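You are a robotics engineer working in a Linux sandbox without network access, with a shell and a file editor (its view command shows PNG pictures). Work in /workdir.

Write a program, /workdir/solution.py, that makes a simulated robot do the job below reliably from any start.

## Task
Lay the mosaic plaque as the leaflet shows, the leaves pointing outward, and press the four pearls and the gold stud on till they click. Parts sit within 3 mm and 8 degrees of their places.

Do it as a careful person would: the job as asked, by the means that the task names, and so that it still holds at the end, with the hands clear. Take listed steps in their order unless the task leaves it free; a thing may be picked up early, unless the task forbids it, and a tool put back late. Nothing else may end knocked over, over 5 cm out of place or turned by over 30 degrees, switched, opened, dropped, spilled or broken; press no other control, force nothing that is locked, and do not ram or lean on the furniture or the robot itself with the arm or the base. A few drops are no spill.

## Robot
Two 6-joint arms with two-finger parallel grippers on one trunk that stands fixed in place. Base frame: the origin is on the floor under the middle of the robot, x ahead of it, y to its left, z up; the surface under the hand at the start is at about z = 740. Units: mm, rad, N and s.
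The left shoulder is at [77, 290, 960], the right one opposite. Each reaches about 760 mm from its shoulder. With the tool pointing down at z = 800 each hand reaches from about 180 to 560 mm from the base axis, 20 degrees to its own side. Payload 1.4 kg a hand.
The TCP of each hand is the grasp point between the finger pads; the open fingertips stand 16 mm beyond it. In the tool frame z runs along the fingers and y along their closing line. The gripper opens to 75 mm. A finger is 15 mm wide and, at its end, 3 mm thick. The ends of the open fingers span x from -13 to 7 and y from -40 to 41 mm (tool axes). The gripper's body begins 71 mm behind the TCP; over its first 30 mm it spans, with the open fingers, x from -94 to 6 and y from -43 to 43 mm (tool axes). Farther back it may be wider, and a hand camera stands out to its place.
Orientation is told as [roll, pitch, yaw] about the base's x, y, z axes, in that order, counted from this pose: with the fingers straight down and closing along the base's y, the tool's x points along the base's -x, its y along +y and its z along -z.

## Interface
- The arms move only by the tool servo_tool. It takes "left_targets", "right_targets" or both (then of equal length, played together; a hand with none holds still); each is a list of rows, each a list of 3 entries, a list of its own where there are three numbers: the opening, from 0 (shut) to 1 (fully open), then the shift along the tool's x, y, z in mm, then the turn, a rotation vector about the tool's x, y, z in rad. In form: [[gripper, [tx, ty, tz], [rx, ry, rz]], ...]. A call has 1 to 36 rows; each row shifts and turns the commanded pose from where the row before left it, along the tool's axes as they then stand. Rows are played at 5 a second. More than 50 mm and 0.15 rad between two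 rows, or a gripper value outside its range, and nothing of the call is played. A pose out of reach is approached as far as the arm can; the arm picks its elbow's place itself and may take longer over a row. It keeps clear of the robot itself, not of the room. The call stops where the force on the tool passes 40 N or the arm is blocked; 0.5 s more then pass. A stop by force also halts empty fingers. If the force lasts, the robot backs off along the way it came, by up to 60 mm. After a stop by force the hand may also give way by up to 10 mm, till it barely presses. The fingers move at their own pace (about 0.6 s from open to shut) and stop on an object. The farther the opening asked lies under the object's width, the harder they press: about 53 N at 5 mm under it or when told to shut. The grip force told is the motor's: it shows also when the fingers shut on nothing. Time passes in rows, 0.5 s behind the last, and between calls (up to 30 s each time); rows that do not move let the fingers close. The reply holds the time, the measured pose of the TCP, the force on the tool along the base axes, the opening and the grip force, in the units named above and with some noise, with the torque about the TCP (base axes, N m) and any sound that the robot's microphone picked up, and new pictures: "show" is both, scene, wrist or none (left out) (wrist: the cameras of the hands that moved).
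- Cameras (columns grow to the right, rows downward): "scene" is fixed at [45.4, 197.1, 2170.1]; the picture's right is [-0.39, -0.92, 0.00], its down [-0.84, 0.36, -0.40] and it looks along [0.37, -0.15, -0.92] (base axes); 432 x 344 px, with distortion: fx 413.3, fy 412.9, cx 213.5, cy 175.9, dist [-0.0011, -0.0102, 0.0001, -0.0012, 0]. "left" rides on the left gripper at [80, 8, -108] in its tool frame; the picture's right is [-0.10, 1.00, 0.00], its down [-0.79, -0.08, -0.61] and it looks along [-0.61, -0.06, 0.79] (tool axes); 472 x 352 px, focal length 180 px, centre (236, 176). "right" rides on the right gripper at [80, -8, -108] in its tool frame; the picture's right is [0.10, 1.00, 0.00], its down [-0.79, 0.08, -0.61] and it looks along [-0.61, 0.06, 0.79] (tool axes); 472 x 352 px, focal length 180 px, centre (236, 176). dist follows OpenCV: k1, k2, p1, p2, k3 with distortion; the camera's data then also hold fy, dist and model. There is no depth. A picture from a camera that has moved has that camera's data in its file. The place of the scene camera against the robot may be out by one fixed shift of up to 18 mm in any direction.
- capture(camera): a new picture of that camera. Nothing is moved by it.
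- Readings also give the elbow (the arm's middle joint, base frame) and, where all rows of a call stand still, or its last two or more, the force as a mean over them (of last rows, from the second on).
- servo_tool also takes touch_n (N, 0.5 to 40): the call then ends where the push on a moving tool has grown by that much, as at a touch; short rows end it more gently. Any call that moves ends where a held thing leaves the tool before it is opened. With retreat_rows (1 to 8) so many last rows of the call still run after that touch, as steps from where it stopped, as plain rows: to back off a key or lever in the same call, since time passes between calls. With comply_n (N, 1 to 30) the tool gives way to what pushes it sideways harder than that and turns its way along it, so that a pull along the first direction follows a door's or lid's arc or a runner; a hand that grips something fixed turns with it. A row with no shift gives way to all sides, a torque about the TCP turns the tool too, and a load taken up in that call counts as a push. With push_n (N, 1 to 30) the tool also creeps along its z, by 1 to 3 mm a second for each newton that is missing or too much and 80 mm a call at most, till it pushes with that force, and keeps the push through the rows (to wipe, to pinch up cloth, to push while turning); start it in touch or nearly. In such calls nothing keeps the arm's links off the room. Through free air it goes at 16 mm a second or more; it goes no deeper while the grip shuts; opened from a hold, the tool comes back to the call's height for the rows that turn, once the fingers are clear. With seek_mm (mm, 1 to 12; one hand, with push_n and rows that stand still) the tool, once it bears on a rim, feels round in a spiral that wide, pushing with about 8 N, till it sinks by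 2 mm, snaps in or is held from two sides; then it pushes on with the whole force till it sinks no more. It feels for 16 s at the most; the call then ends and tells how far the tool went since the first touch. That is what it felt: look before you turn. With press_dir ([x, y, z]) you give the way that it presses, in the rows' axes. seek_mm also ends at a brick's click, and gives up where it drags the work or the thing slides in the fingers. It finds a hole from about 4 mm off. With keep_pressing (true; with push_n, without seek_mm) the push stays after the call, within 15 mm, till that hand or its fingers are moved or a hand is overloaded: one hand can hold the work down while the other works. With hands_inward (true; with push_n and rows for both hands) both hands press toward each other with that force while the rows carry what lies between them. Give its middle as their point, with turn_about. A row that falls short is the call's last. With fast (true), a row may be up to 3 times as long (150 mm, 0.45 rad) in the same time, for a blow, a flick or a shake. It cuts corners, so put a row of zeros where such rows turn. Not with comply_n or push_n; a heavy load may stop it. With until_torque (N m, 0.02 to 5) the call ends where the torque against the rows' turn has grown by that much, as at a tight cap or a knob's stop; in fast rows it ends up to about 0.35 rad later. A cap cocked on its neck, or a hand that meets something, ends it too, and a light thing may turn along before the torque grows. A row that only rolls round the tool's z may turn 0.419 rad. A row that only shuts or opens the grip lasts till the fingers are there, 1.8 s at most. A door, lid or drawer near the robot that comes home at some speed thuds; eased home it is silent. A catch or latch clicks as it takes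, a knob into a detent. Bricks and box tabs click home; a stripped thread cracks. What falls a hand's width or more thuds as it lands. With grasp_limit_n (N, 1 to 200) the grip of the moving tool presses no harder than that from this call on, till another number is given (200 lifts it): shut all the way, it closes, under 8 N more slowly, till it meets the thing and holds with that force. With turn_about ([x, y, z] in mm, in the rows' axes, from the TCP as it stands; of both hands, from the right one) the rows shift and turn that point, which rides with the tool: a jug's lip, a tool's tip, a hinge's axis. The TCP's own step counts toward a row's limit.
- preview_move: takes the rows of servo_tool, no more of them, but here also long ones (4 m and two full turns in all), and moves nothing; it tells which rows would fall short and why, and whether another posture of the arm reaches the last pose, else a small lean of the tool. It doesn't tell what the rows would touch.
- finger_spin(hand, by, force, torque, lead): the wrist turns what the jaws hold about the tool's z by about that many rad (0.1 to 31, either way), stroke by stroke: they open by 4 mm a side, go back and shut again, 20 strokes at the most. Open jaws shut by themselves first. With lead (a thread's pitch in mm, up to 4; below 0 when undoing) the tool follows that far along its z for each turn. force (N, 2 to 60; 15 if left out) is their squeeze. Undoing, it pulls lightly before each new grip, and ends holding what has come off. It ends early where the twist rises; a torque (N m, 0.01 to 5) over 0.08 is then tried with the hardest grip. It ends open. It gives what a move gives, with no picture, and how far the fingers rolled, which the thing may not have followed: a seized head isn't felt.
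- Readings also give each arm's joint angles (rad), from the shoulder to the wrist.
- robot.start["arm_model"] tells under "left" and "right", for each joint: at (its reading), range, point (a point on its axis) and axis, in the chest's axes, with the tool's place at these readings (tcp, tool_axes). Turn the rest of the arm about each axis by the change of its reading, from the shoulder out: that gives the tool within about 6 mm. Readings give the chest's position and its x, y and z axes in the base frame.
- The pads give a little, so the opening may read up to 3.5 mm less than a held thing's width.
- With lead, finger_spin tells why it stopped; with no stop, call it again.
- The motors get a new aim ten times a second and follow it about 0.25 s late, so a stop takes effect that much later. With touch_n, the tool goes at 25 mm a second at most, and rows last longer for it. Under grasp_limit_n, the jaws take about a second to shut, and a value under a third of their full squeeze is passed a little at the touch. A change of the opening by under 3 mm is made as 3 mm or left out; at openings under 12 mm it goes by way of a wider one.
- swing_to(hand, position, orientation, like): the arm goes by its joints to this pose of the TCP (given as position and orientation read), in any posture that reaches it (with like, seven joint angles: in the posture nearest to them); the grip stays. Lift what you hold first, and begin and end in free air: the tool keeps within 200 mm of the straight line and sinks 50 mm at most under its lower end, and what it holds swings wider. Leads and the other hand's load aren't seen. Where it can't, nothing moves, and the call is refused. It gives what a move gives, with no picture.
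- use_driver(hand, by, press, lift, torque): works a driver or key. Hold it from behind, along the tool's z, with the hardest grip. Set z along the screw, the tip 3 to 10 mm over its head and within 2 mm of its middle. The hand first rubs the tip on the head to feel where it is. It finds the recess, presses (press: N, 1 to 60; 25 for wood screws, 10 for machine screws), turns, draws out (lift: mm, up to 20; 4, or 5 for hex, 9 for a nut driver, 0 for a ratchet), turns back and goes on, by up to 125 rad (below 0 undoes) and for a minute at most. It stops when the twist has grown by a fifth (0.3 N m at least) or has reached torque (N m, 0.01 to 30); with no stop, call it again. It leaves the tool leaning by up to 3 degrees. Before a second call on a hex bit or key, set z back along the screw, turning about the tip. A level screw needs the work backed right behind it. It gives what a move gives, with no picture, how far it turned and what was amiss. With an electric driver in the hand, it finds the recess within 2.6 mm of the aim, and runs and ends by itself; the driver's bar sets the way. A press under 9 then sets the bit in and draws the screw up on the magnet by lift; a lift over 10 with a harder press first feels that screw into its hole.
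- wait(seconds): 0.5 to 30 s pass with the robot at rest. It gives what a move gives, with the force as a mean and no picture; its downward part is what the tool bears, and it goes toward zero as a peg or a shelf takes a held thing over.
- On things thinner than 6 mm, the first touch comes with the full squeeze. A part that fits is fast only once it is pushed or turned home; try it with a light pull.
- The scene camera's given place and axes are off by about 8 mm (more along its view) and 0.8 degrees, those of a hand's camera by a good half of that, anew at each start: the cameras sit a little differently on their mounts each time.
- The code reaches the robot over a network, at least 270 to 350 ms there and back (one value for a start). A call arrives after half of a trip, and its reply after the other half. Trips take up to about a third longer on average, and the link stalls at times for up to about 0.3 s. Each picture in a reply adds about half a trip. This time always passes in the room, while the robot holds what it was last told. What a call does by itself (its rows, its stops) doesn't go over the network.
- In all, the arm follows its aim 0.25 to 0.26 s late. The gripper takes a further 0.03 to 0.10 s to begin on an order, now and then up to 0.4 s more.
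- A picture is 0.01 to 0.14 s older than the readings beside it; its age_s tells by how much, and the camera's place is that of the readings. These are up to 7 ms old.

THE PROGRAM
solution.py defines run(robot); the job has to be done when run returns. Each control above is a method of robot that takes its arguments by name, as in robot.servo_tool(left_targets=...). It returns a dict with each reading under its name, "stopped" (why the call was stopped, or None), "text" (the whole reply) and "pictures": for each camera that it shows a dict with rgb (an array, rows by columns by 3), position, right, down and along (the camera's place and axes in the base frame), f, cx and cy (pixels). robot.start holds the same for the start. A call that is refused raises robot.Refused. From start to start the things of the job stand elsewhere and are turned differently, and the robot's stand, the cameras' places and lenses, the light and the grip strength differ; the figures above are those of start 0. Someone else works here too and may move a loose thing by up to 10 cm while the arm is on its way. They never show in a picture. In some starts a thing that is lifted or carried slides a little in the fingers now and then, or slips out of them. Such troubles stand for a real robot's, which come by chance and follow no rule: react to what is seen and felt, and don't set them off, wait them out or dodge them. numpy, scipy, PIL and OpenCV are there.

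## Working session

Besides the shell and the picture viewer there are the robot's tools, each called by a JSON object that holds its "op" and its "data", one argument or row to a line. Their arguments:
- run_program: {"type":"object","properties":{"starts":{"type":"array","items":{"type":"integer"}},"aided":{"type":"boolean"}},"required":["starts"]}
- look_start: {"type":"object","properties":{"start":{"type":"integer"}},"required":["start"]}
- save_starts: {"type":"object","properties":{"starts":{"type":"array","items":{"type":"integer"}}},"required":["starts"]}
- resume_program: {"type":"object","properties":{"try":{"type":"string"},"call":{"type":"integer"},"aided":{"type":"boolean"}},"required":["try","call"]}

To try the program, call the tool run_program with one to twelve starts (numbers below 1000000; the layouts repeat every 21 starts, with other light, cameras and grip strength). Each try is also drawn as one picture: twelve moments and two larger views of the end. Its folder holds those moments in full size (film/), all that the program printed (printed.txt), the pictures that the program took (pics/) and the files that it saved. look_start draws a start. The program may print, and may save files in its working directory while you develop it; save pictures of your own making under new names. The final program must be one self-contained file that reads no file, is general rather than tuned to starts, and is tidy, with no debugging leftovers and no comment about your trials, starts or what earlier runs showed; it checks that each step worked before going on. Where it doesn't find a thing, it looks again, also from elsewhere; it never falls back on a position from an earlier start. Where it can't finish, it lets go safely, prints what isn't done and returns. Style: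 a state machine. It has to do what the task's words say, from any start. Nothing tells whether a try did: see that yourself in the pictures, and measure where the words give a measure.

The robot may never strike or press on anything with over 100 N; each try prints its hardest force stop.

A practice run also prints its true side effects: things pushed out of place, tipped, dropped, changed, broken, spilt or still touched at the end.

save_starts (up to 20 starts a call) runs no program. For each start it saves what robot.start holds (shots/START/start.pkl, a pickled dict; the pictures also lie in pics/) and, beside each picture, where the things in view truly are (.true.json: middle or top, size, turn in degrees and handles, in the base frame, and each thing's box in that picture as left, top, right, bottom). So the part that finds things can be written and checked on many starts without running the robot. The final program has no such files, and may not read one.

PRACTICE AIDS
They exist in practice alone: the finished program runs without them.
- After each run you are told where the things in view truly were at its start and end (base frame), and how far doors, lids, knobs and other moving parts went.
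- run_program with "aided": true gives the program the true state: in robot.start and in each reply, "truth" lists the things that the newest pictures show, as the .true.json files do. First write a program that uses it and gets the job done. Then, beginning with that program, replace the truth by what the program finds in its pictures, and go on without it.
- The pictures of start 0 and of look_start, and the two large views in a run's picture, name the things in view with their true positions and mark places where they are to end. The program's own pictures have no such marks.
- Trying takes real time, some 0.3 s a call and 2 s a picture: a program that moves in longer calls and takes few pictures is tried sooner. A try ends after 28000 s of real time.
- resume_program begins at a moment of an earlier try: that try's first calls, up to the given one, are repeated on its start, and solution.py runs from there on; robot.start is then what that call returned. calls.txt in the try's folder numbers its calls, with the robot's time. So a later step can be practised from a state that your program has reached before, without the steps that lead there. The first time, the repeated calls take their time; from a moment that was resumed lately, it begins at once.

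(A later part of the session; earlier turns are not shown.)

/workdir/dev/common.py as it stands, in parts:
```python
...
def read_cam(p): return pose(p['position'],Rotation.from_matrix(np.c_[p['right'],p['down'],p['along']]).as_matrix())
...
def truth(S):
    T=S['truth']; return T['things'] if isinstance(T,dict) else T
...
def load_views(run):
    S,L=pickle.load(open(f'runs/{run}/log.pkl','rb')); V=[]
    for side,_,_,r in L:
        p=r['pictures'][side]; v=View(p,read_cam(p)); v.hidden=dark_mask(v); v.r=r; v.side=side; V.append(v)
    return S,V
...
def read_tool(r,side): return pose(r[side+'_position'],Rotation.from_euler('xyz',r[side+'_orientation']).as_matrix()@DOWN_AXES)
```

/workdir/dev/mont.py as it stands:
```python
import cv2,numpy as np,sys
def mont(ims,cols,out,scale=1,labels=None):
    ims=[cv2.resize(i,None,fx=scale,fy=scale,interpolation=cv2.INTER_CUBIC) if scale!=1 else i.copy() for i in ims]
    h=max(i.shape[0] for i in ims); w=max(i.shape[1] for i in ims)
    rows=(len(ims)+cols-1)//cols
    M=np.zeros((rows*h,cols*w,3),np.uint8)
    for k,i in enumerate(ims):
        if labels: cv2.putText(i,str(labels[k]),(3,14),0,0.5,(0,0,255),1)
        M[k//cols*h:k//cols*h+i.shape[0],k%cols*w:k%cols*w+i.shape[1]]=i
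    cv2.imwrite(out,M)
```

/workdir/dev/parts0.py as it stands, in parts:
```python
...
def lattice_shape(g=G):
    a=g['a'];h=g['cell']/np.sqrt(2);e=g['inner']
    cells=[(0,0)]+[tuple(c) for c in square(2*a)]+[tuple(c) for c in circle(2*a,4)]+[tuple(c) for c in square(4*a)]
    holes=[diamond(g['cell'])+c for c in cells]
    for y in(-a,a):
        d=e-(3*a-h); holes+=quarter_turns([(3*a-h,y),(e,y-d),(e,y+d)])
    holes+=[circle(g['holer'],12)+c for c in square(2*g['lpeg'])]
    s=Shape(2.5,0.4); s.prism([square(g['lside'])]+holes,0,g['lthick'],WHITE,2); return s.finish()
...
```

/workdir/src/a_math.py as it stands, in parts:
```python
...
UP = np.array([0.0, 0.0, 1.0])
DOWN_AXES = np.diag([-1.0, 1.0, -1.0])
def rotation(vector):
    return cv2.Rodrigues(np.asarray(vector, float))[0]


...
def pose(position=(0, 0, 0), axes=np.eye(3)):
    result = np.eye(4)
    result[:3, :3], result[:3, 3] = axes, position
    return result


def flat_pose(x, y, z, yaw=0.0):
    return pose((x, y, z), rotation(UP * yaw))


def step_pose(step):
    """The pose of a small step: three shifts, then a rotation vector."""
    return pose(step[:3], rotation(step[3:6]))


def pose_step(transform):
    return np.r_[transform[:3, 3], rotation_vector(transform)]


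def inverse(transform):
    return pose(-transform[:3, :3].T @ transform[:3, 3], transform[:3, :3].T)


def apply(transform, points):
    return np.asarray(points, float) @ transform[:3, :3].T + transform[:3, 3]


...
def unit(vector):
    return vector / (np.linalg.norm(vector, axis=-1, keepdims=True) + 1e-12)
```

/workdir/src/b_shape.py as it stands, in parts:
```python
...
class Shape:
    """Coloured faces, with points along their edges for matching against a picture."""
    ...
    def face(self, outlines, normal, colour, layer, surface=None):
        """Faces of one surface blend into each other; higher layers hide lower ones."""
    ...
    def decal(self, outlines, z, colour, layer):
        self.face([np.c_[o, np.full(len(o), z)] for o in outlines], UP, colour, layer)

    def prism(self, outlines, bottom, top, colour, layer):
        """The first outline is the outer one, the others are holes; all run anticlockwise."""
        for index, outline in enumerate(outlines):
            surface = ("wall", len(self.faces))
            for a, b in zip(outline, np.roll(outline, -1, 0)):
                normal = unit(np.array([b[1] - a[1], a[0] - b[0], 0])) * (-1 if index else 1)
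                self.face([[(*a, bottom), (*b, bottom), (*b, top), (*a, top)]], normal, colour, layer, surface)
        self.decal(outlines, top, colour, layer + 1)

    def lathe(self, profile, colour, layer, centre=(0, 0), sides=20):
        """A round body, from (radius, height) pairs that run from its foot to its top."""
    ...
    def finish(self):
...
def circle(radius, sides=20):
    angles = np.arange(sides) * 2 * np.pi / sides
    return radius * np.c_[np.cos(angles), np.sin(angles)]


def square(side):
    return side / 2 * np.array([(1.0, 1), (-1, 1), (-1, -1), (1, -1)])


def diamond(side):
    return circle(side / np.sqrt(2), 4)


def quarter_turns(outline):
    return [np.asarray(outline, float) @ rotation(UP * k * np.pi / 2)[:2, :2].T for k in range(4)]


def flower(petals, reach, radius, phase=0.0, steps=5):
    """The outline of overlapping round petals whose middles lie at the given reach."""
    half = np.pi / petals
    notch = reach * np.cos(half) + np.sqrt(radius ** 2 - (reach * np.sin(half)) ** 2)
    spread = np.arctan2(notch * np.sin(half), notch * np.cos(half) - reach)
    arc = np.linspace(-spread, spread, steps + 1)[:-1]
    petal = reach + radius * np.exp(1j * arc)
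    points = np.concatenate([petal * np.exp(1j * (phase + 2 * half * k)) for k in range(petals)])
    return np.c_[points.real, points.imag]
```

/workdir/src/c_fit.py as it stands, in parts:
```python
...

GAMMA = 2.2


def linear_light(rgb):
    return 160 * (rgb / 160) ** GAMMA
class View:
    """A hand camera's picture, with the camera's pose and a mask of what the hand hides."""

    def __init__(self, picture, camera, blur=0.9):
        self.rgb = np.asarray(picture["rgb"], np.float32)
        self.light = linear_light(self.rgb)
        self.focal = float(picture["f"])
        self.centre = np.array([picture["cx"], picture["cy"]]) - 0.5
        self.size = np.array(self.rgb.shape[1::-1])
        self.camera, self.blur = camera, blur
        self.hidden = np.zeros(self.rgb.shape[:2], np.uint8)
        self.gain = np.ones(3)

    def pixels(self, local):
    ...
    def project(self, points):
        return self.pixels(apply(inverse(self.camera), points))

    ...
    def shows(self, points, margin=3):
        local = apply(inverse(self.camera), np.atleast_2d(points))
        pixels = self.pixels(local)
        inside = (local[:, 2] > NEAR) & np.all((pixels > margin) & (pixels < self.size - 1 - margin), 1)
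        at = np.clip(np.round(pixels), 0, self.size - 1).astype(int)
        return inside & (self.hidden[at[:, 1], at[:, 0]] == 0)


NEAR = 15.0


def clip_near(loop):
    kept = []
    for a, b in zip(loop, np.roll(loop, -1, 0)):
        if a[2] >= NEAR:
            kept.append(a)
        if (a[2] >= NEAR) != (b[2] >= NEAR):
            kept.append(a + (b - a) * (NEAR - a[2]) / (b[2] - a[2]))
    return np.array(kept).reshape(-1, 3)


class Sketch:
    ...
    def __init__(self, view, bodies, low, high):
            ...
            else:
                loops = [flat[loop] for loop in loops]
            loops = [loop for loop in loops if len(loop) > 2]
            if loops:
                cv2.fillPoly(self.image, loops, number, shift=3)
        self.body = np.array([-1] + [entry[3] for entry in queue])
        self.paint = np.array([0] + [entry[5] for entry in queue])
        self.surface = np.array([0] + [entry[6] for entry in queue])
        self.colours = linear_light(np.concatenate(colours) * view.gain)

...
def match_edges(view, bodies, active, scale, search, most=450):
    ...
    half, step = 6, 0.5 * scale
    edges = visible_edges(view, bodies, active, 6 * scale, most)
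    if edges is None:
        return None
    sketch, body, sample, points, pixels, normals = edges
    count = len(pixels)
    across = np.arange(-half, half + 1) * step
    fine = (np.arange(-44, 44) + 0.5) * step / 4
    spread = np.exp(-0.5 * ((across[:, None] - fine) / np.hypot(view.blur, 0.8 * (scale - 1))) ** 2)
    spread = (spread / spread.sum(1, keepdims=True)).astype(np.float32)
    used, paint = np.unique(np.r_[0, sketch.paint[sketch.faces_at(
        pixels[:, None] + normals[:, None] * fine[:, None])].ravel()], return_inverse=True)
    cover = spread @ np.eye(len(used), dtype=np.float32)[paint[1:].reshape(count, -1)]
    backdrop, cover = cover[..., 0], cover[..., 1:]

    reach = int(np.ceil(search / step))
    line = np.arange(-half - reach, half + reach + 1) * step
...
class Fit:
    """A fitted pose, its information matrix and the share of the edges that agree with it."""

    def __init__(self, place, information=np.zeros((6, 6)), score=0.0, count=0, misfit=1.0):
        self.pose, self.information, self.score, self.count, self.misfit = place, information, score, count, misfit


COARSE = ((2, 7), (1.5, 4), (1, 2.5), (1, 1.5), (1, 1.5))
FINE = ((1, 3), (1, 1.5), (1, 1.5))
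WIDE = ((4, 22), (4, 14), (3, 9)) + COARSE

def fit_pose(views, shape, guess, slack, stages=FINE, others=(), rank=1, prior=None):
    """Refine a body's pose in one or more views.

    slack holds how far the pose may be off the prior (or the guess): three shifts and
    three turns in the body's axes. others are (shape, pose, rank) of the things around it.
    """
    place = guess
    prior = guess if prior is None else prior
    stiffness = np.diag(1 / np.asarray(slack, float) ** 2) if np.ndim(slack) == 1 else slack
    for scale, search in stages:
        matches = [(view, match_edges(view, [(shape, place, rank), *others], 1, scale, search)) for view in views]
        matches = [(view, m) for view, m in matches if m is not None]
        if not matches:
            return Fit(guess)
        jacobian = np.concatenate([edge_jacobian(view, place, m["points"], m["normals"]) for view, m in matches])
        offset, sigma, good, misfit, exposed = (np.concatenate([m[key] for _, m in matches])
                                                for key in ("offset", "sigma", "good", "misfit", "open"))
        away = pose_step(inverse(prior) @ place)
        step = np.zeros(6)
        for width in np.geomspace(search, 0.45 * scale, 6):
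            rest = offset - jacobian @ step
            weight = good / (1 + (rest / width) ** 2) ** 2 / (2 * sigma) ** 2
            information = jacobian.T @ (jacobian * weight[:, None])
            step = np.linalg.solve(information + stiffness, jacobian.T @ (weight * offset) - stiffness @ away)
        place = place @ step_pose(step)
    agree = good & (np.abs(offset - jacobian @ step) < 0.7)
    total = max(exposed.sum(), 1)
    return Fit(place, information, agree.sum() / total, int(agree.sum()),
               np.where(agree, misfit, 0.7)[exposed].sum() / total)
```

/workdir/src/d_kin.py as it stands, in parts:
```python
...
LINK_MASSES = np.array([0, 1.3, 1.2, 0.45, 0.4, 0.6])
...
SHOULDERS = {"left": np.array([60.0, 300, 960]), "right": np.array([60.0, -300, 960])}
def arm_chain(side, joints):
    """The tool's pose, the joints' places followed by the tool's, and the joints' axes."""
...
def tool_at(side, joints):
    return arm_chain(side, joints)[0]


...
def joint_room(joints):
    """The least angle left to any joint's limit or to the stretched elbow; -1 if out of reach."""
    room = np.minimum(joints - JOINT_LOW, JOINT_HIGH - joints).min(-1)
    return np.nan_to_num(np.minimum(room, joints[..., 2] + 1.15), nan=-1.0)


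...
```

View /workdir/v/a.png

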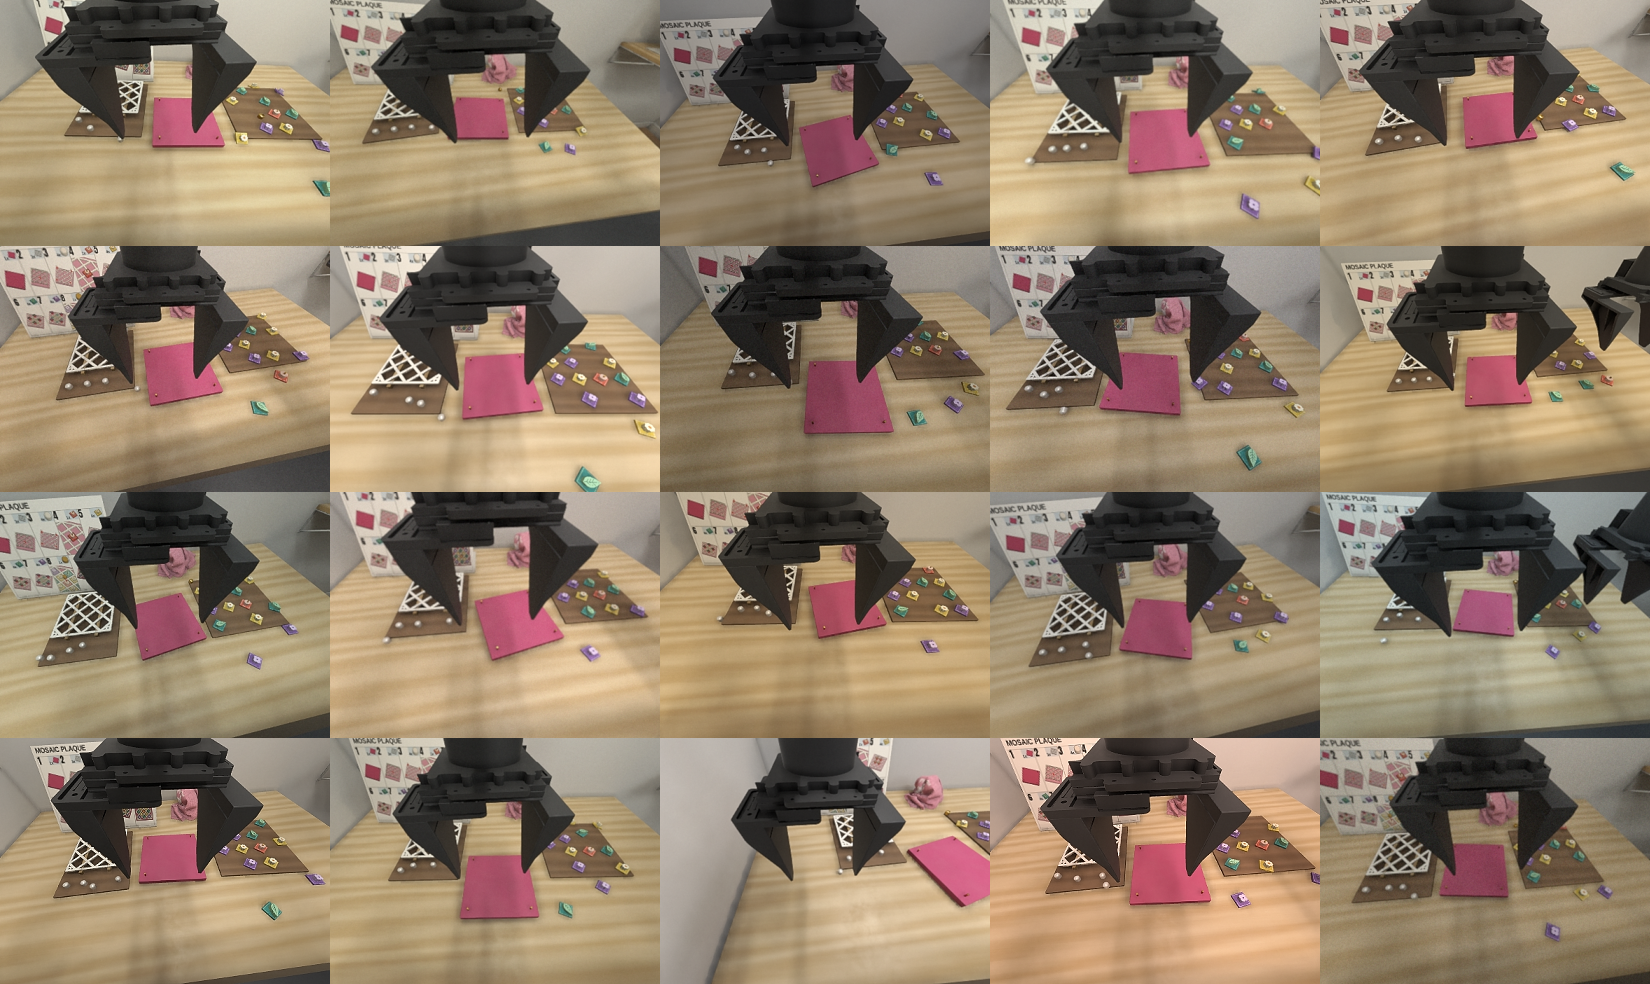

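```bash
cd /workdir && cat > dev/t10.py <<'E'
from common import *
acc=0;W=0
for run in ['006_start0','006_start4','006_start15']:
    S,V=load_views(run); T=truth(S); l=[t for t in T if 'lattice' in t['name']][0]
    LT=flat_pose(*l['centre'][:2],760,np.radians(l['yaw'])); ls=lattice_shape(G)
    for v in V[:14]:
        f=fit_pose([v],ls,LT,[30,30,30,.1,.1,.1],WIDE)
        if f.score<.75: continue
        for k in range(4):
            P=f.pose@flat_pose(0,0,0,k*np.pi/2); c=apply(P,[80,80,5]); d=v.camera[:3,3]-c
            if not v.shows(apply(P,np.c_[square(34)+78,np.full(4,5)]),3).all() or d[2]/np.linalg.norm(d)<.7: continue
            xs=np.arange(55,97,1/14)+1/28; X,Y=np.meshgrid(xs,xs); px=v.project(apply(P,np.c_[X.ravel(),Y.ravel(),np.full(X.size,5)])).reshape(X.shape+(2,)).astype(np.float32)
            w=np.linalg.norm(d)**-4; acc=acc+w*cv2.remap(v.rgb,px,None,cv2.INTER_CUBIC); W+=w
im=(acc/W).clip(0,255).astype(np.uint8)[:,:,::-1].copy()
for t in range(0,42,5):
    for u in range(0,42,5): cv2.circle(im,(t*14,u*14),2,(0,0,255),-1)
S,V=load_views('006_start0')
cr=lambda i,x,y:cv2.resize(cv2.getRectSubPix(cv2.rotate(V[i].rgb,cv2.ROTATE_180),(48,48),(x,y)),None,fx=6,fy=6,interpolation=cv2.INTER_CUBIC).clip(0,255).astype(np.uint8)[:,:,::-1].copy()
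mont([cr(11,88,310),cr(8,174,256),cr(38,186,278),cr(8,287,282)],2,'v/b.png')
mont([im,cv2.imread('v/b.png')],2,'v/a.png')
E
python3 dev/t10.py
```

```text
(no output)
```

View /workdir/v/a.png

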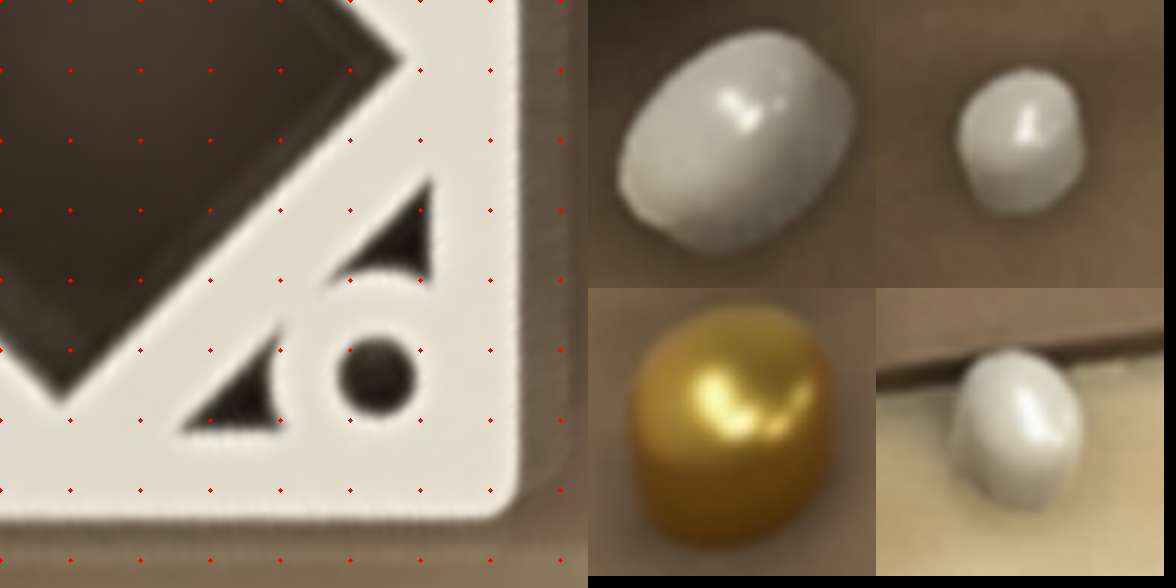

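```bash
cd /workdir && cat > dev/t10.py <<'E'
from common import *
S,L=pickle.load(open('runs/007_start3/log.pkl','rb'))
ims=[]
for x in L:
    if x[0]=='other':
        r=x[2]; p=r['pictures']['right']; v=View(p,read_cam(p)); T=read_tool(r,'left'); C=T@step_pose([79.89,7.85,-108.07,-0.4965,-0.5472,1.6016])
        im=cv2.resize(np.clip((v.rgb/255)**.6*255,0,255).astype(np.uint8)[:,:,::-1],None,fx=2,fy=2,interpolation=cv2.INTER_CUBIC)
        for P in [apply(C,np.c_[square(42),np.zeros(4)]),apply(C,np.c_[square(42),np.full(4,-23)]),apply(T,[(0,0,0),(0,0,16),(6,0,16),(6,0,-71)])]:
            cv2.polylines(im,[(v.project(P)*2).astype(np.int32)],True,(0,0,255),1)
        ims.append(cv2.rotate(im,cv2.ROTATE_180)[100:600,150:850])
mont(ims[:4],2,'v/a.png')
E
python3 dev/t10.py
```

```text
(no output)
```

View /workdir/v/a.png

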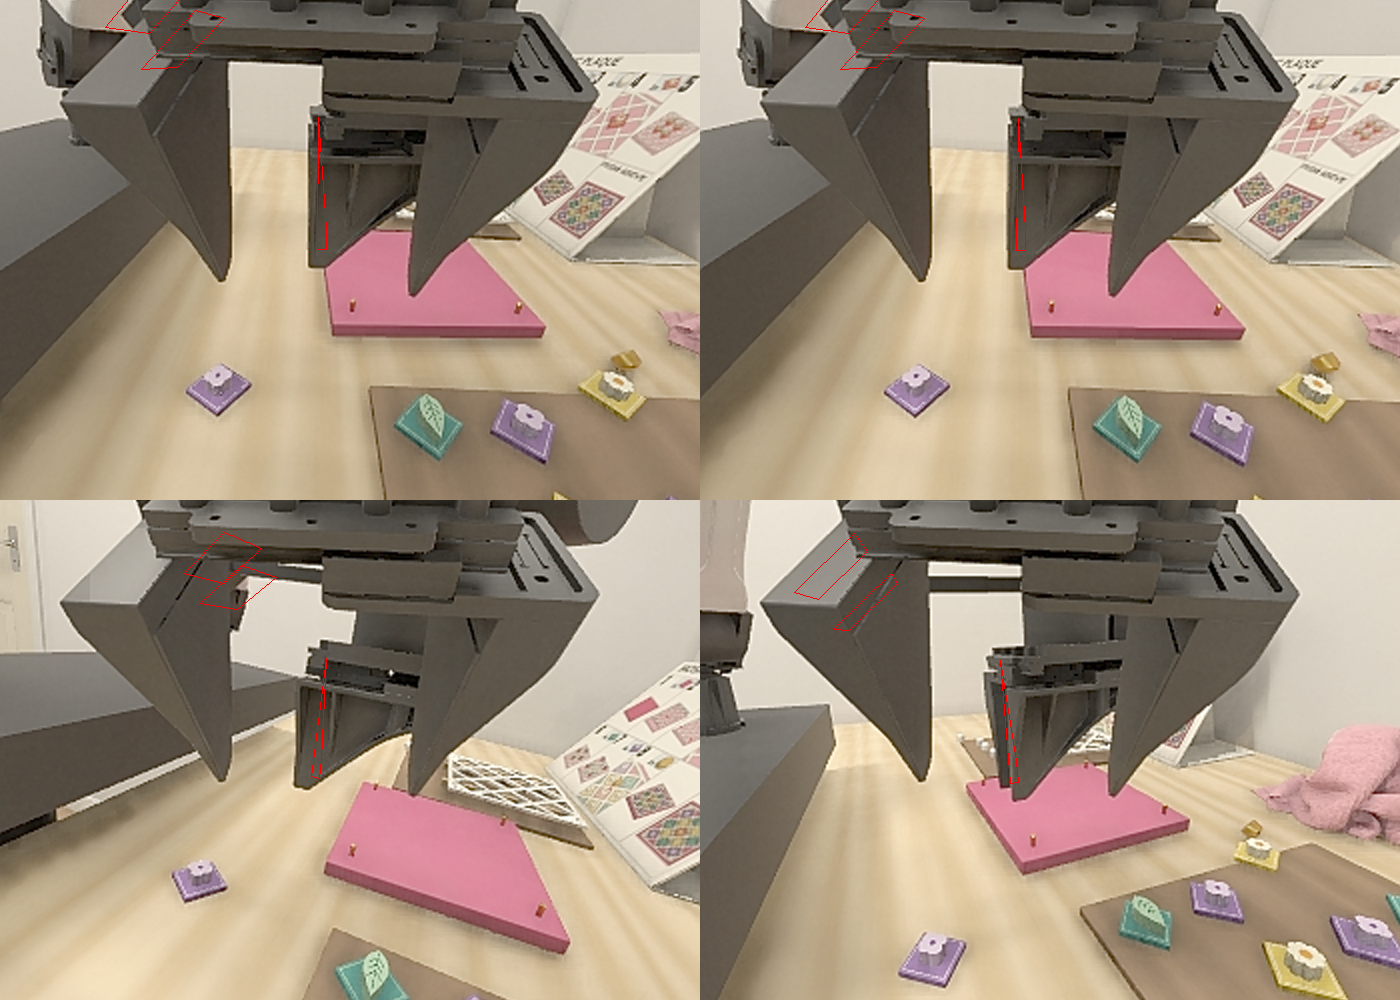

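```bash
cd /workdir && cat > src/b2_parts.py <<'E'


TABLE = 740.0
BOARD = 8.0
BASE_HEIGHT, BASE_SIDE = 18.0, 203.0
PEG_REACH, PEG_RADIUS, PEG_HEIGHT = 82.0, 2.4, 12.0
LATTICE_SIDE, LATTICE_HEIGHT = 184.0, 5.0
CELL_STEP, CELL_SIDE = 29.7, 34.85
TILE_SIDE, PLATE_HEIGHT, KNOB_HEIGHT = 34.0, 4.0, 16.0
CAP_RADIUS, CAP_HEIGHT = 8.0, 15.0

TILE_COLOURS = {"pegged": ((220, 105, 85), (245, 210, 185)), "daisy": ((215, 190, 70), (238, 238, 215)),
                "leaf": ((65, 150, 140), (160, 215, 170)), "clover": ((150, 110, 185), (228, 210, 235))}
CAP_COLOURS = {"pearl": (200, 195, 185), "stud": (175, 130, 40)}
CELLS = {"pegged": np.zeros((1, 2)), "daisy": square(2 * CELL_STEP),
         "leaf": circle(2 * CELL_STEP, 4), "clover": square(4 * CELL_STEP)}
PEGS = square(2 * PEG_REACH)


def add_peg(shape, centre, bottom, top, colour):
    shape.lathe([(PEG_RADIUS, bottom), (PEG_RADIUS, top - 1), (PEG_RADIUS - 1, top), (0, top)], colour, 8, centre, 10)


def base_shape(pegs_from):
    """The base has its origin on its top face; all other parts have theirs on their underside."""
    shape = Shape(2.5)
    shape.prism([square(BASE_SIDE)], -14.4, 0, (205, 90, 125), -2)
    for centre in PEGS:
        add_peg(shape, centre, pegs_from, PEG_HEIGHT, (190, 80, 40))
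    return shape.finish()


def lattice_shape():
    holes = [diamond(CELL_SIDE) + centre for centres in CELLS.values() for centre in centres]
    tip, frame = 3 * CELL_STEP - CELL_SIDE / np.sqrt(2), 85.9
    for y in (-CELL_STEP, CELL_STEP):
        holes += quarter_turns([(tip, y), (frame, y - frame + tip), (frame, y + frame - tip)])
    notch = np.array([(frame, 67.6), (frame, 75.6), (82, 74.5), (78, 75.5)])
    holes += quarter_turns(notch) + quarter_turns(notch[::-1, ::-1])
    holes += [circle(3, 12) + centre for centre in PEGS]
    corner = LATTICE_SIDE / 2 - 3 + circle(3, 12)[:4]
    shape = Shape(2.5, 0.4)
    shape.prism([np.concatenate(quarter_turns(corner))] + holes, 0, LATTICE_HEIGHT, (235, 233, 220), 0, 4)
    return shape.finish()


def leaf_outline():
    """The leaf points along +x."""
    half = np.array([(17.5, 0), (12, 3.1), (6, 5.7), (2, 7.3), (-3, 7.8), (-7, 7.15), (-10, 5.8), (-13, 3), (-15.4, 0)])
    return np.r_[half, half[-2:0:-1] * (1, -1)]


KNOBS = {"pegged": circle(10), "daisy": flower(8, 6.7, 3.35, 4), "leaf": leaf_outline(), "clover": flower(4, 5.05, 5.1, 7)}


def tile_shape(kind):
    plate, knob = TILE_COLOURS[kind]
    shape = Shape(1.2)
    shape.prism([diamond(TILE_SIDE)], 0, PLATE_HEIGHT, plate, 1)
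    shape.decal([diamond(31.2), diamond(28.8)], PLATE_HEIGHT, tuple(np.add(knob, 1)), 3)
    shape.prism([KNOBS[kind]], PLATE_HEIGHT, KNOB_HEIGHT, knob, 5)
    if kind == "pegged":
        add_peg(shape, (0, 0), KNOB_HEIGHT, KNOB_HEIGHT + 7, CAP_COLOURS["stud"])
    elif kind == "daisy":
        shape.decal([circle(3.6, 12)], KNOB_HEIGHT, (225, 150, 45), 7)
    elif kind == "clover":
        shape.decal([circle(2.2, 10)], KNOB_HEIGHT, plate, 7)
    else:
        vein = np.array([(-0.45, 0), (4.2, -4.6), (4.7, -4.2), (0.45, 0), (4.7, 4.2), (4.2, 4.6)])
        for outline in [square(1) * (27.5, 0.7)] + [vein + (x, 0) for x in (-9, -4, 1)]:
            shape.decal([outline], KNOB_HEIGHT, (90, 140, 110), 7)
    return shape.finish()


def cap_shape(kind, shoulder=9.5):
    shape = Shape(1.2, 0.75)
    dome = [(CAP_RADIUS * np.cos(a), shoulder + (CAP_HEIGHT - shoulder) * np.sin(a)) for a in np.linspace(0, np.pi / 2, 5)]
    shape.lathe([(0, 0), (CAP_RADIUS, 0)] + dome, CAP_COLOURS[kind], 9)
    return shape.finish()


SHAPES = {"base": base_shape(0), "lattice": lattice_shape(),
          **{kind: tile_shape(kind) for kind in TILE_COLOURS}, **{kind: cap_shape(kind) for kind in CAP_COLOURS}}
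COVERED_BASE = base_shape(LATTICE_HEIGHT)

# Cross sections of a finger in tool axes: z, the near and the far x, the outer and the inner y beyond the gap.
FINGER_SECTIONS = ((16, 6.35, -4.37, 2.66, 0), (5, 6.68, -15.27, 4.37, 0.1), (-11.76, 7.11, -29.88, 7.09, 0.92),
                   (-35, 7.47, -50.84, 16.56, 2.39), (-56, 7.85, -74.5, 24.8, 3.2))


def finger_rings(gap):
    return np.array([[[(x, side * (gap / 2 + y), z) for x, y in ((near, inner), (near, outer), (far, outer), (far, inner))]
                      for z, near, far, outer, inner in FINGER_SECTIONS] for side in (-1, 1)])


def finger_shape(gap):
    shape = Shape(1.5, 1.0)
    for rings in finger_rings(gap):
        for a, b in zip(rings, rings[1:]):
            for k in range(4):
                corners = np.array([a[k - 1], a[k], b[k], b[k - 1]])
                normal = unit(np.cross(corners[2] - corners[0], corners[3] - corners[1]))
                normal *= np.sign(normal @ (corners.mean(0) - (a + b).mean(0) / 2))
                shape.face([corners], normal, (45, 43, 40), 0, "finger")
    return shape.finish()
E
python3 - <<'E'
s=open('/workdir/src/b_shape.py').read()
s=s.replace('''    def prism(self, outlines, bottom, top, colour, layer):''','''    def prism(self, outlines, bottom, top, colour, layer, top_layer=None):''')
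s=s.replace('self.decal(outlines, top, colour, layer + 1)','self.decal(outlines, top, colour, top_layer or layer + 1)')
s=s.replace('def flower(petals, reach, radius, phase=0.0, steps=5):','def flower(petals, reach, radius, steps):').replace('np.exp(1j * (phase + 2 * half * k))','np.exp(2j * half * k)')
open('/workdir/src/b_shape.py','w').write(s)
s=open('/workdir/src/c_fit.py').read()
s=s.replace('''    def __init__(self, picture, camera, blur=0.9):
        self.rgb = np.asarray(picture["rgb"], np.float32)
''','''    def __init__(self, picture, camera, tint=1.0):
        self.rgb = (np.asarray(picture["rgb"]) / tint).astype(np.float32)
''').replace('self.camera, self.blur = camera, blur','self.camera = camera').replace('        self.gain = np.ones(3)\n','').replace(' * view.gain)',')').replace('view.blur','BLUR').replace('GAMMA = 2.2\n','GAMMA = 2.2\nBLUR = 0.9\nNEAR = 15.0\n').replace('''NEAR = 15.0


def clip_near''','def clip_near')
s=s.replace('''    """A fitted pose, its information matrix and the share of the edges that agree with it."""

    def __init__(self, place, information=np.zeros((6, 6)), score=0.0, count=0, misfit=1.0):
        self.pose, self.information, self.score, self.count, self.misfit = place, information, score, count, misfit
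''','''    """A fitted pose, with the picture's information and remaining pull on it, and how well the edges agree."""

    def __init__(self, place, information=np.zeros((6, 6)), pull=np.zeros(6), score=0.0, count=0, misfit=1.0):
        self.pose, self.information, self.pull = place, information, pull
        self.score, self.count, self.misfit = score, count, misfit
''').replace('return Fit(place, information, agree','return Fit(place, information, stiffness @ (away + step), agree')
open('/workdir/src/c_fit.py','w').write(s)
s=open('/workdir/src/a_math.py').read()
s+='''

def twist_map(place):
    """The matrix that turns a small step in a pose's axes into a shift and a turn about the origin."""
    result = np.kron(np.eye(2), place[:3, :3])
    result[:3, 3:] = np.cross(place[:3, 3], place[:3, :3].T).T
    return result
'''
open('/workdir/src/a_math.py','w').write(s)
E
cat > src/e_world.py <<'E'


# ---------------------------------------------------------------------------
# One Kalman filter for the errors of both arms and the poses of all things
# ---------------------------------------------------------------------------

MOUNTS = {"left": step_pose((79.89, 7.85, -108.07, -0.4965, -0.5472, 1.6016)),
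          "right": step_pose((79.85, -7.75, -107.66, -0.533, -0.4836, 1.4153))}
OFFSET, ROOT, MOUNT, FLEX, RIPPLE = (slice(6 * k, 6 * k + 6) for k in range(5))
ARM_SPREAD = np.array([0.05] * 6 + [15, 15, 15, 0.02, 0.02, 0.02] + [4, 4, 5, 0.008, 0.008, 0.008]
                      + [1e-6, 0.0004, 0.001, 0.005, 0.015, 1e-6] + [0.0008, 0.0008, 0.0012, 0.002, 0.002, 0.002])
USUAL_FLEX = np.array([0, 0.0006, 0.0006, 0.008, 0.025, 0])


def gravity_torques(side, joints):
    tool, points, axes = arm_chain(side, joints)
    middles = np.r_[(points[:5] + points[1:6]) / 2, [apply(tool, (-40, 0, -95))]]
    return np.array([9.81e-3 * np.cross(UP, LINK_MASSES[j:] @ (middles[j:] - points[j])) @ axes[j] for j in range(6)])


class Thing:
    """A part. Its status is loose, held, lost or placed."""

    def __init__(self, kind, place, span):
        self.kind, self.pose, self.span = kind, place, span
        self.shape = SHAPES[kind]
        self.status = "loose"

    @property
    def position(self):
        return self.pose[:3, 3]


class World:
    """Tells where a hand's camera truly is at given joint readings, and where the things are."""

    def __init__(self):
        size = len(ARM_SPREAD)
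        self.spans = {"left": np.arange(size), "right": size + np.arange(size)}
        self.errors = {side: np.zeros(size) for side in self.spans}
        for errors in self.errors.values():
            errors[FLEX] = USUAL_FLEX
        self.covariance = np.diag(np.tile(ARM_SPREAD, 2) ** 2)
        self.last_joints = {side: np.zeros(6) for side in self.spans}
        self.things = []

    def add(self, kind, place, spread):
        thing = Thing(kind, place, len(self.covariance) + np.arange(6))
        self.covariance = np.pad(self.covariance, (0, 6))
        self.things.append(thing)
        self.loosen(thing, spread)
        return thing

    def loosen(self, thing, spread):
        """Allow for the thing having moved by about this much, in its own axes."""
        self.covariance[thing.span, thing.span] += np.square(spread)

    def root(self, side):
        shoulder = pose(SHOULDERS[side])
        return shoulder @ step_pose(self.errors[side][ROOT]) @ inverse(shoulder)

    def mount(self, side):
        return MOUNTS[side] @ step_pose(self.errors[side][MOUNT])

    def joint_errors(self, side, joints):
        errors = self.errors[side]
        return errors[OFFSET] + errors[RIPPLE] + errors[FLEX] * gravity_torques(side, joints + errors[OFFSET])

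    def camera(self, side, joints):
        return self.root(side) @ tool_at(side, joints + self.joint_errors(side, joints)) @ self.mount(side)

    def rough_joints(self, side, cameras):
        """The readings at which the camera stands at each of the given poses, leaving out the arm's sag."""
        return joints_for(side, inverse(self.root(side)) @ cameras @ inverse(self.mount(side))) - self.errors[side][OFFSET]

    def joints(self, side, camera):
        rough = self.rough_joints(side, camera)
        return rough + self.errors[side][OFFSET] - self.joint_errors(side, rough)

    def arrive(self, side, joints):
        """The small errors that vary with posture are forgotten as the arm moves on."""
        kept = 0.93 * np.exp(-np.linalg.norm(joints - self.last_joints[side]) / 0.25)
        self.last_joints[side] = joints
        span = self.spans[side][RIPPLE]
        self.errors[side][RIPPLE] *= kept
        self.covariance[span] *= kept
        self.covariance[:, span] *= kept
        self.covariance[span, span] += (1 - kept ** 2) * ARM_SPREAD[RIPPLE] ** 2
        self.covariance[self.spans[side], self.spans[side]] += (0.004 * ARM_SPREAD) ** 2

    def sensitivity(self, side, joints, place, thing=None):
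        """How a thing at this place seems to move, in its own axes, with each of the filter's errors."""
        _, points, axes = arm_chain(side, joints + self.errors[side][OFFSET])
        turns = np.c_[np.cross(points[:6], axes), axes].T
        twists = np.c_[turns, twist_map(pose(SHOULDERS[side])), twist_map(self.camera(side, joints)),
                       turns * gravity_torques(side, joints + self.errors[side][OFFSET]), turns]
        result = np.zeros((6, len(self.covariance)))
        result[:, self.spans[side]] = -twist_map(inverse(place)) @ twists
        if thing:
            result[:, thing.span] = np.eye(6)
        return result

    def doubt(self, side, joints, place, thing=None):
        """The covariance of a thing's pose as seen from a hand's camera."""
        rows = self.sensitivity(side, joints, place, thing)
        return rows @ self.covariance @ rows.T

    def correct(self, rows, information, pull):
        """Take in a measurement of rows @ errors, given by its information matrix and vector."""
        cross = self.covariance @ rows.T
        gain = cross @ np.linalg.inv(np.eye(len(rows)) + information @ rows @ cross)
        self.covariance -= gain @ information @ cross.T
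        self.covariance = (self.covariance + self.covariance.T) / 2
        self.shift(gain @ pull)

    def shift(self, change):
        for side, span in self.spans.items():
            self.errors[side] += change[span]
        for thing in self.things:
            thing.pose = thing.pose @ step_pose(change[thing.span])

    def observe(self, side, joints, thing, fit, noise):
        """Take in a fit made with the camera where the filter has it; noise covers the fit's bias."""
        seen = inverse(self.camera(side, joints)) @ fit.pose
        soften = np.linalg.inv(np.eye(6) + fit.information @ noise)
        information, pull = soften @ fit.information, soften @ fit.pull
        change = np.zeros(len(self.covariance))
        for last in (False, False, True):
            rows = self.sensitivity(side, joints, thing.pose, thing)
            rest = pose_step(inverse(thing.pose) @ self.camera(side, joints) @ seen) + rows @ change
            self.shift(-change)
            if last:
                return self.correct(rows, information, information @ rest + pull)
            cross = self.covariance @ rows.T
            change = cross @ np.linalg.solve(np.eye(6) + information @ rows @ cross, information @ rest + pull)
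            self.shift(change)

    def observe_mount(self, side, mount, spread):
        rows = np.eye(len(self.covariance))[self.spans[side][MOUNT]]
        information = np.diag(1 / np.square(spread))
        self.correct(rows, information, information @ pose_step(inverse(self.mount(side)) @ mount))

    def level(self, thing, height=None):
        """Take in that the thing lies flat and, if a height is given, at that height."""
        axes = thing.pose[:3, :3]
        rows = np.zeros((3, len(self.covariance)))
        rows[:2, thing.span[3:]], rows[2, thing.span[:3]] = axes[:2], axes[2]
        rest = np.r_[np.cross(axes[:, 2], UP)[:2], (height or 0) - thing.position[2]]
        information = np.diag(np.square([1 / 0.002, 1 / 0.002, 1 / 0.3 if height else 0]))
        self.correct(rows, information, information @ rest)
E
cat > src/f_arm.py <<'E'


# ---------------------------------------------------------------------------
# Moving an arm. A "hand" pose is the true pose of the tool, as the filter knows it.
# ---------------------------------------------------------------------------

FULL_GAP = 75.0
ROWS_PER_CALL = 36
JOINT_STIFFNESS = np.array([62, 62, 62, 17, 10, 10.0])
# A fading shake of all joints leaves them in the middle of their friction's play.
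SHAKE = np.outer([1.5, -1.2, 1, -0.8, 0.6, -0.4, 0, 0], [0.006, 0.016, -0.02, 0.01, 0.008, 0.008])
BODY_ROW = 230
WOOD = np.array([195, 170, 130.0])


class Trouble(Exception):
    """A step did not go as planned."""


class Arm:
    def __init__(self, robot, side, world):
        self.robot, self.side, self.world = robot, side, world
        self.mount = MOUNTS[side]
        self.opening = FULL_GAP
        self.load = None
        self.tints, self.finger_views = [], []
        self.take(robot.start)
        self.aim = self.joints

    def take(self, reply):
        self.reply = reply
        self.joints = joints_for(self.side, read_tool(reply, self.side))
        self.gap = reply[self.side + "_finger_gap"]
        self.force = np.array(reply[self.side + "_ft_force"])

    def hand_at(self, joints):
        return self.world.camera(self.side, joints) @ inverse(self.mount)

    @property
    def hand(self):
        return self.hand_at(self.joints)

    def joints_for(self, hand):
        return self.world.joints(self.side, hand @ self.mount)

    def room(self, hands):
        return joint_room(self.world.rough_joints(self.side, hands @ self.mount))

    def polar(self, hand):
        """Bearing and radius from the shoulder, height, and roll, pitch and yaw against that bearing."""
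        x, y, z = hand[:3, 3] - SHOULDERS[self.side]
        bearing = np.arctan2(y, x)
        angles = Rotation.from_matrix(rotation(-UP * bearing) @ hand[:3, :3] @ DOWN_AXES).as_euler("xyz")
        return np.r_[bearing, np.hypot(x, y), z, angles]

    def from_polar(self, values):
        turn = rotation(UP * values[0])
        return pose(SHOULDERS[self.side] + turn @ (values[1], 0, values[2]),
                    turn @ Rotation.from_euler("xyz", values[3:]).as_matrix() @ DOWN_AXES)

    def course(self, *hands, pace=22.0):
        """Joint aims that sweep from one hand pose to the next, easing in and out of each."""
        course = [self.aim]
        for hand in hands:
            start, goal = course[-1], self.joints_for(hand)
            if joint_room(goal) < -0.1:
                raise Trouble(f"the {self.side} arm does not reach {hand[:3, 3].round()}")
            ends = self.polar(self.hand_at(start)), self.polar(hand)
            stride = pose_step(inverse(self.hand_at(start)) @ hand)
            count = int(max(np.linalg.norm(stride[:3]), 300 * np.linalg.norm(stride[3:])) / pace) + 2
            for share in 0.5 - 0.5 * np.cos(np.linspace(0, np.pi, count + 1)[1:]):
                joints = self.joints_for(self.from_polar(ends[0] + share * (ends[1] - ends[0])))
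                course.append(joints if joint_room(joints) > -0.1 else start + share * (goal - start))
            course.append(goal)
        return course[1:]

    def play(self, course, picture=False, **options):
        """Play joint aims as rows of tool steps."""
        rows, aims = [], [self.aim]
        for goal in course:
            start = aims[-1]
            stride = pose_step(inverse(tool_at(self.side, start)) @ tool_at(self.side, goal))
            count = int(max(np.linalg.norm(stride[:3]) / 42, np.linalg.norm(stride[3:]) / 0.13)) + 1
            aims += [start + (goal - start) * (k + 1) / count for k in range(count)]
        for before, after in zip(aims, aims[1:]):
            stride = pose_step(inverse(tool_at(self.side, before)) @ tool_at(self.side, after))
            rows.append([self.opening / FULL_GAP, stride[:3].tolist(), stride[3:].tolist()])
        for first in range(0, len(rows), ROWS_PER_CALL):
            show = "wrist" if picture and first + ROWS_PER_CALL >= len(rows) else "none"
            targets = {self.side + "_targets": rows[first:first + ROWS_PER_CALL]}
            self.take(self.robot.servo_tool(**targets, show=show, **options))
            if self.reply["stopped"] or "out of reach" in self.reply["text"]:
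                self.aim = self.joints
                raise Trouble(f"the {self.side} arm stopped: {self.reply['stopped'] or 'out of reach'}")
        self.aim = aims[-1]

    def move(self, *hands, picture=False, settle=True):
        course = self.course(*hands)
        self.play(course + list(course[-1] + SHAKE if settle else []), picture)
        if settle:
            # Commands are relative, so the absolute aim is only known from where the arm comes to rest.
            self.aim = self.aim + 0.6 * (self.joints - self.aim)
        return self.view() if picture else None

    def grip(self, opening, picture=False):
        self.opening = float(np.clip(opening, 0, FULL_GAP))
        self.play([self.aim] * 4, picture)
        return self.view() if picture else None

    def view(self):
        """The newest picture, balanced on the table's wood, with the hand masked."""
        picture = self.reply["pictures"][self.side]
        self.world.arrive(self.side, self.joints)
        pixels = picture["rgb"][:150:3, ::3].reshape(-1, 3) / WOOD
        wooden = pixels[(np.ptp(pixels, axis=1) < 0.16 * pixels.mean(1)) & (pixels.mean(1) > 0.62)]
        if len(wooden) > 1500 or not self.tints:
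            self.tints.append(np.median(wooden if len(wooden) else pixels, 0))
        view = View(picture, self.world.camera(self.side, self.joints), np.median(self.tints[:12], 0))
        view.arm, view.joints, view.gap = self, self.joints, self.gap
        self.mask_hand(view)
        return view

    def mask_hand(self, view):
        view.hidden[:] = 0
        view.hidden[BODY_ROW:] = 1
        for rings in view.pixels(apply(inverse(self.mount), finger_rings(view.gap))):
            for pair in zip(rings, rings[1:]):
                hull = cv2.convexHull(np.round(np.concatenate(pair) * 8).astype(np.int32))
                cv2.fillConvexPoly(view.hidden, hull, 1, shift=3)
        view.hidden = cv2.dilate(view.hidden, np.ones((3, 3), np.uint8))

    def find_fingers(self, view):
        """Measure how the camera sits on the hand, from the fingers' outline in all such pictures so far."""
        own = copy.copy(view)
        own.camera, own.hidden = MOUNTS[self.side], np.zeros_like(view.hidden)
        own.hidden[BODY_ROW:] = 1
        self.finger_views.append((own, finger_shape(view.gap)))
        fit = fit_pose(self.finger_views, np.eye(4), (3, 3, 3, 0.006, 0.006, 0.006), ((3, 16), (3, 9), (2, 6)) + COARSE[1:])
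        self.mount = inverse(fit.pose) @ MOUNTS[self.side]
        self.mask_hand(view)
        return fit
E
python3 - <<'E'
s=open('/workdir/src/c_fit.py').read()
s=s.replace('''def fit_pose(views, shape, guess, slack, stages=FINE, others=(), rank=1, prior=None):
    """Refine a body's pose in one or more views.

    slack holds how far the pose may be off the prior (or the guess): three shifts and
    three turns in the body's axes. others are (shape, pose, rank) of the things around it.
    """''','''def fit_pose(sights, guess, slack, stages=FINE, others=(), rank=1, prior=None):
    """Refine a body's pose in one or more (view, shape) pairs.

    slack holds how far the pose may be off the prior (or the guess), in the body's axes: three shifts
    and three turns, or their covariance. others are (shape, pose, rank) of the things around it.
    """''').replace('np.diag(1 / np.asarray(slack, float) ** 2) if np.ndim(slack) == 1 else slack','np.linalg.inv(np.diag(np.square(slack)) if np.ndim(slack) == 1 else slack)').replace('scale, search)) for view in views]','scale, search))\n                   for view, shape in sights]')
open('/workdir/src/c_fit.py','w').write(s)
s=open('/workdir/src/a_math.py').read()
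open('/workdir/src/a_math.py','w').write('import copy\n\n'+s)
E
git init -q . 2>/dev/null; printf 'runs\nshots\npics\nv\n*.pkl\nstart0\n' > .gitignore; git add -A >/dev/null 2>&1; git -c user.name=me -c user.email=a@b commit -qm "arm and world" ; echo ok
```

```text
okbash: git: command not found
```

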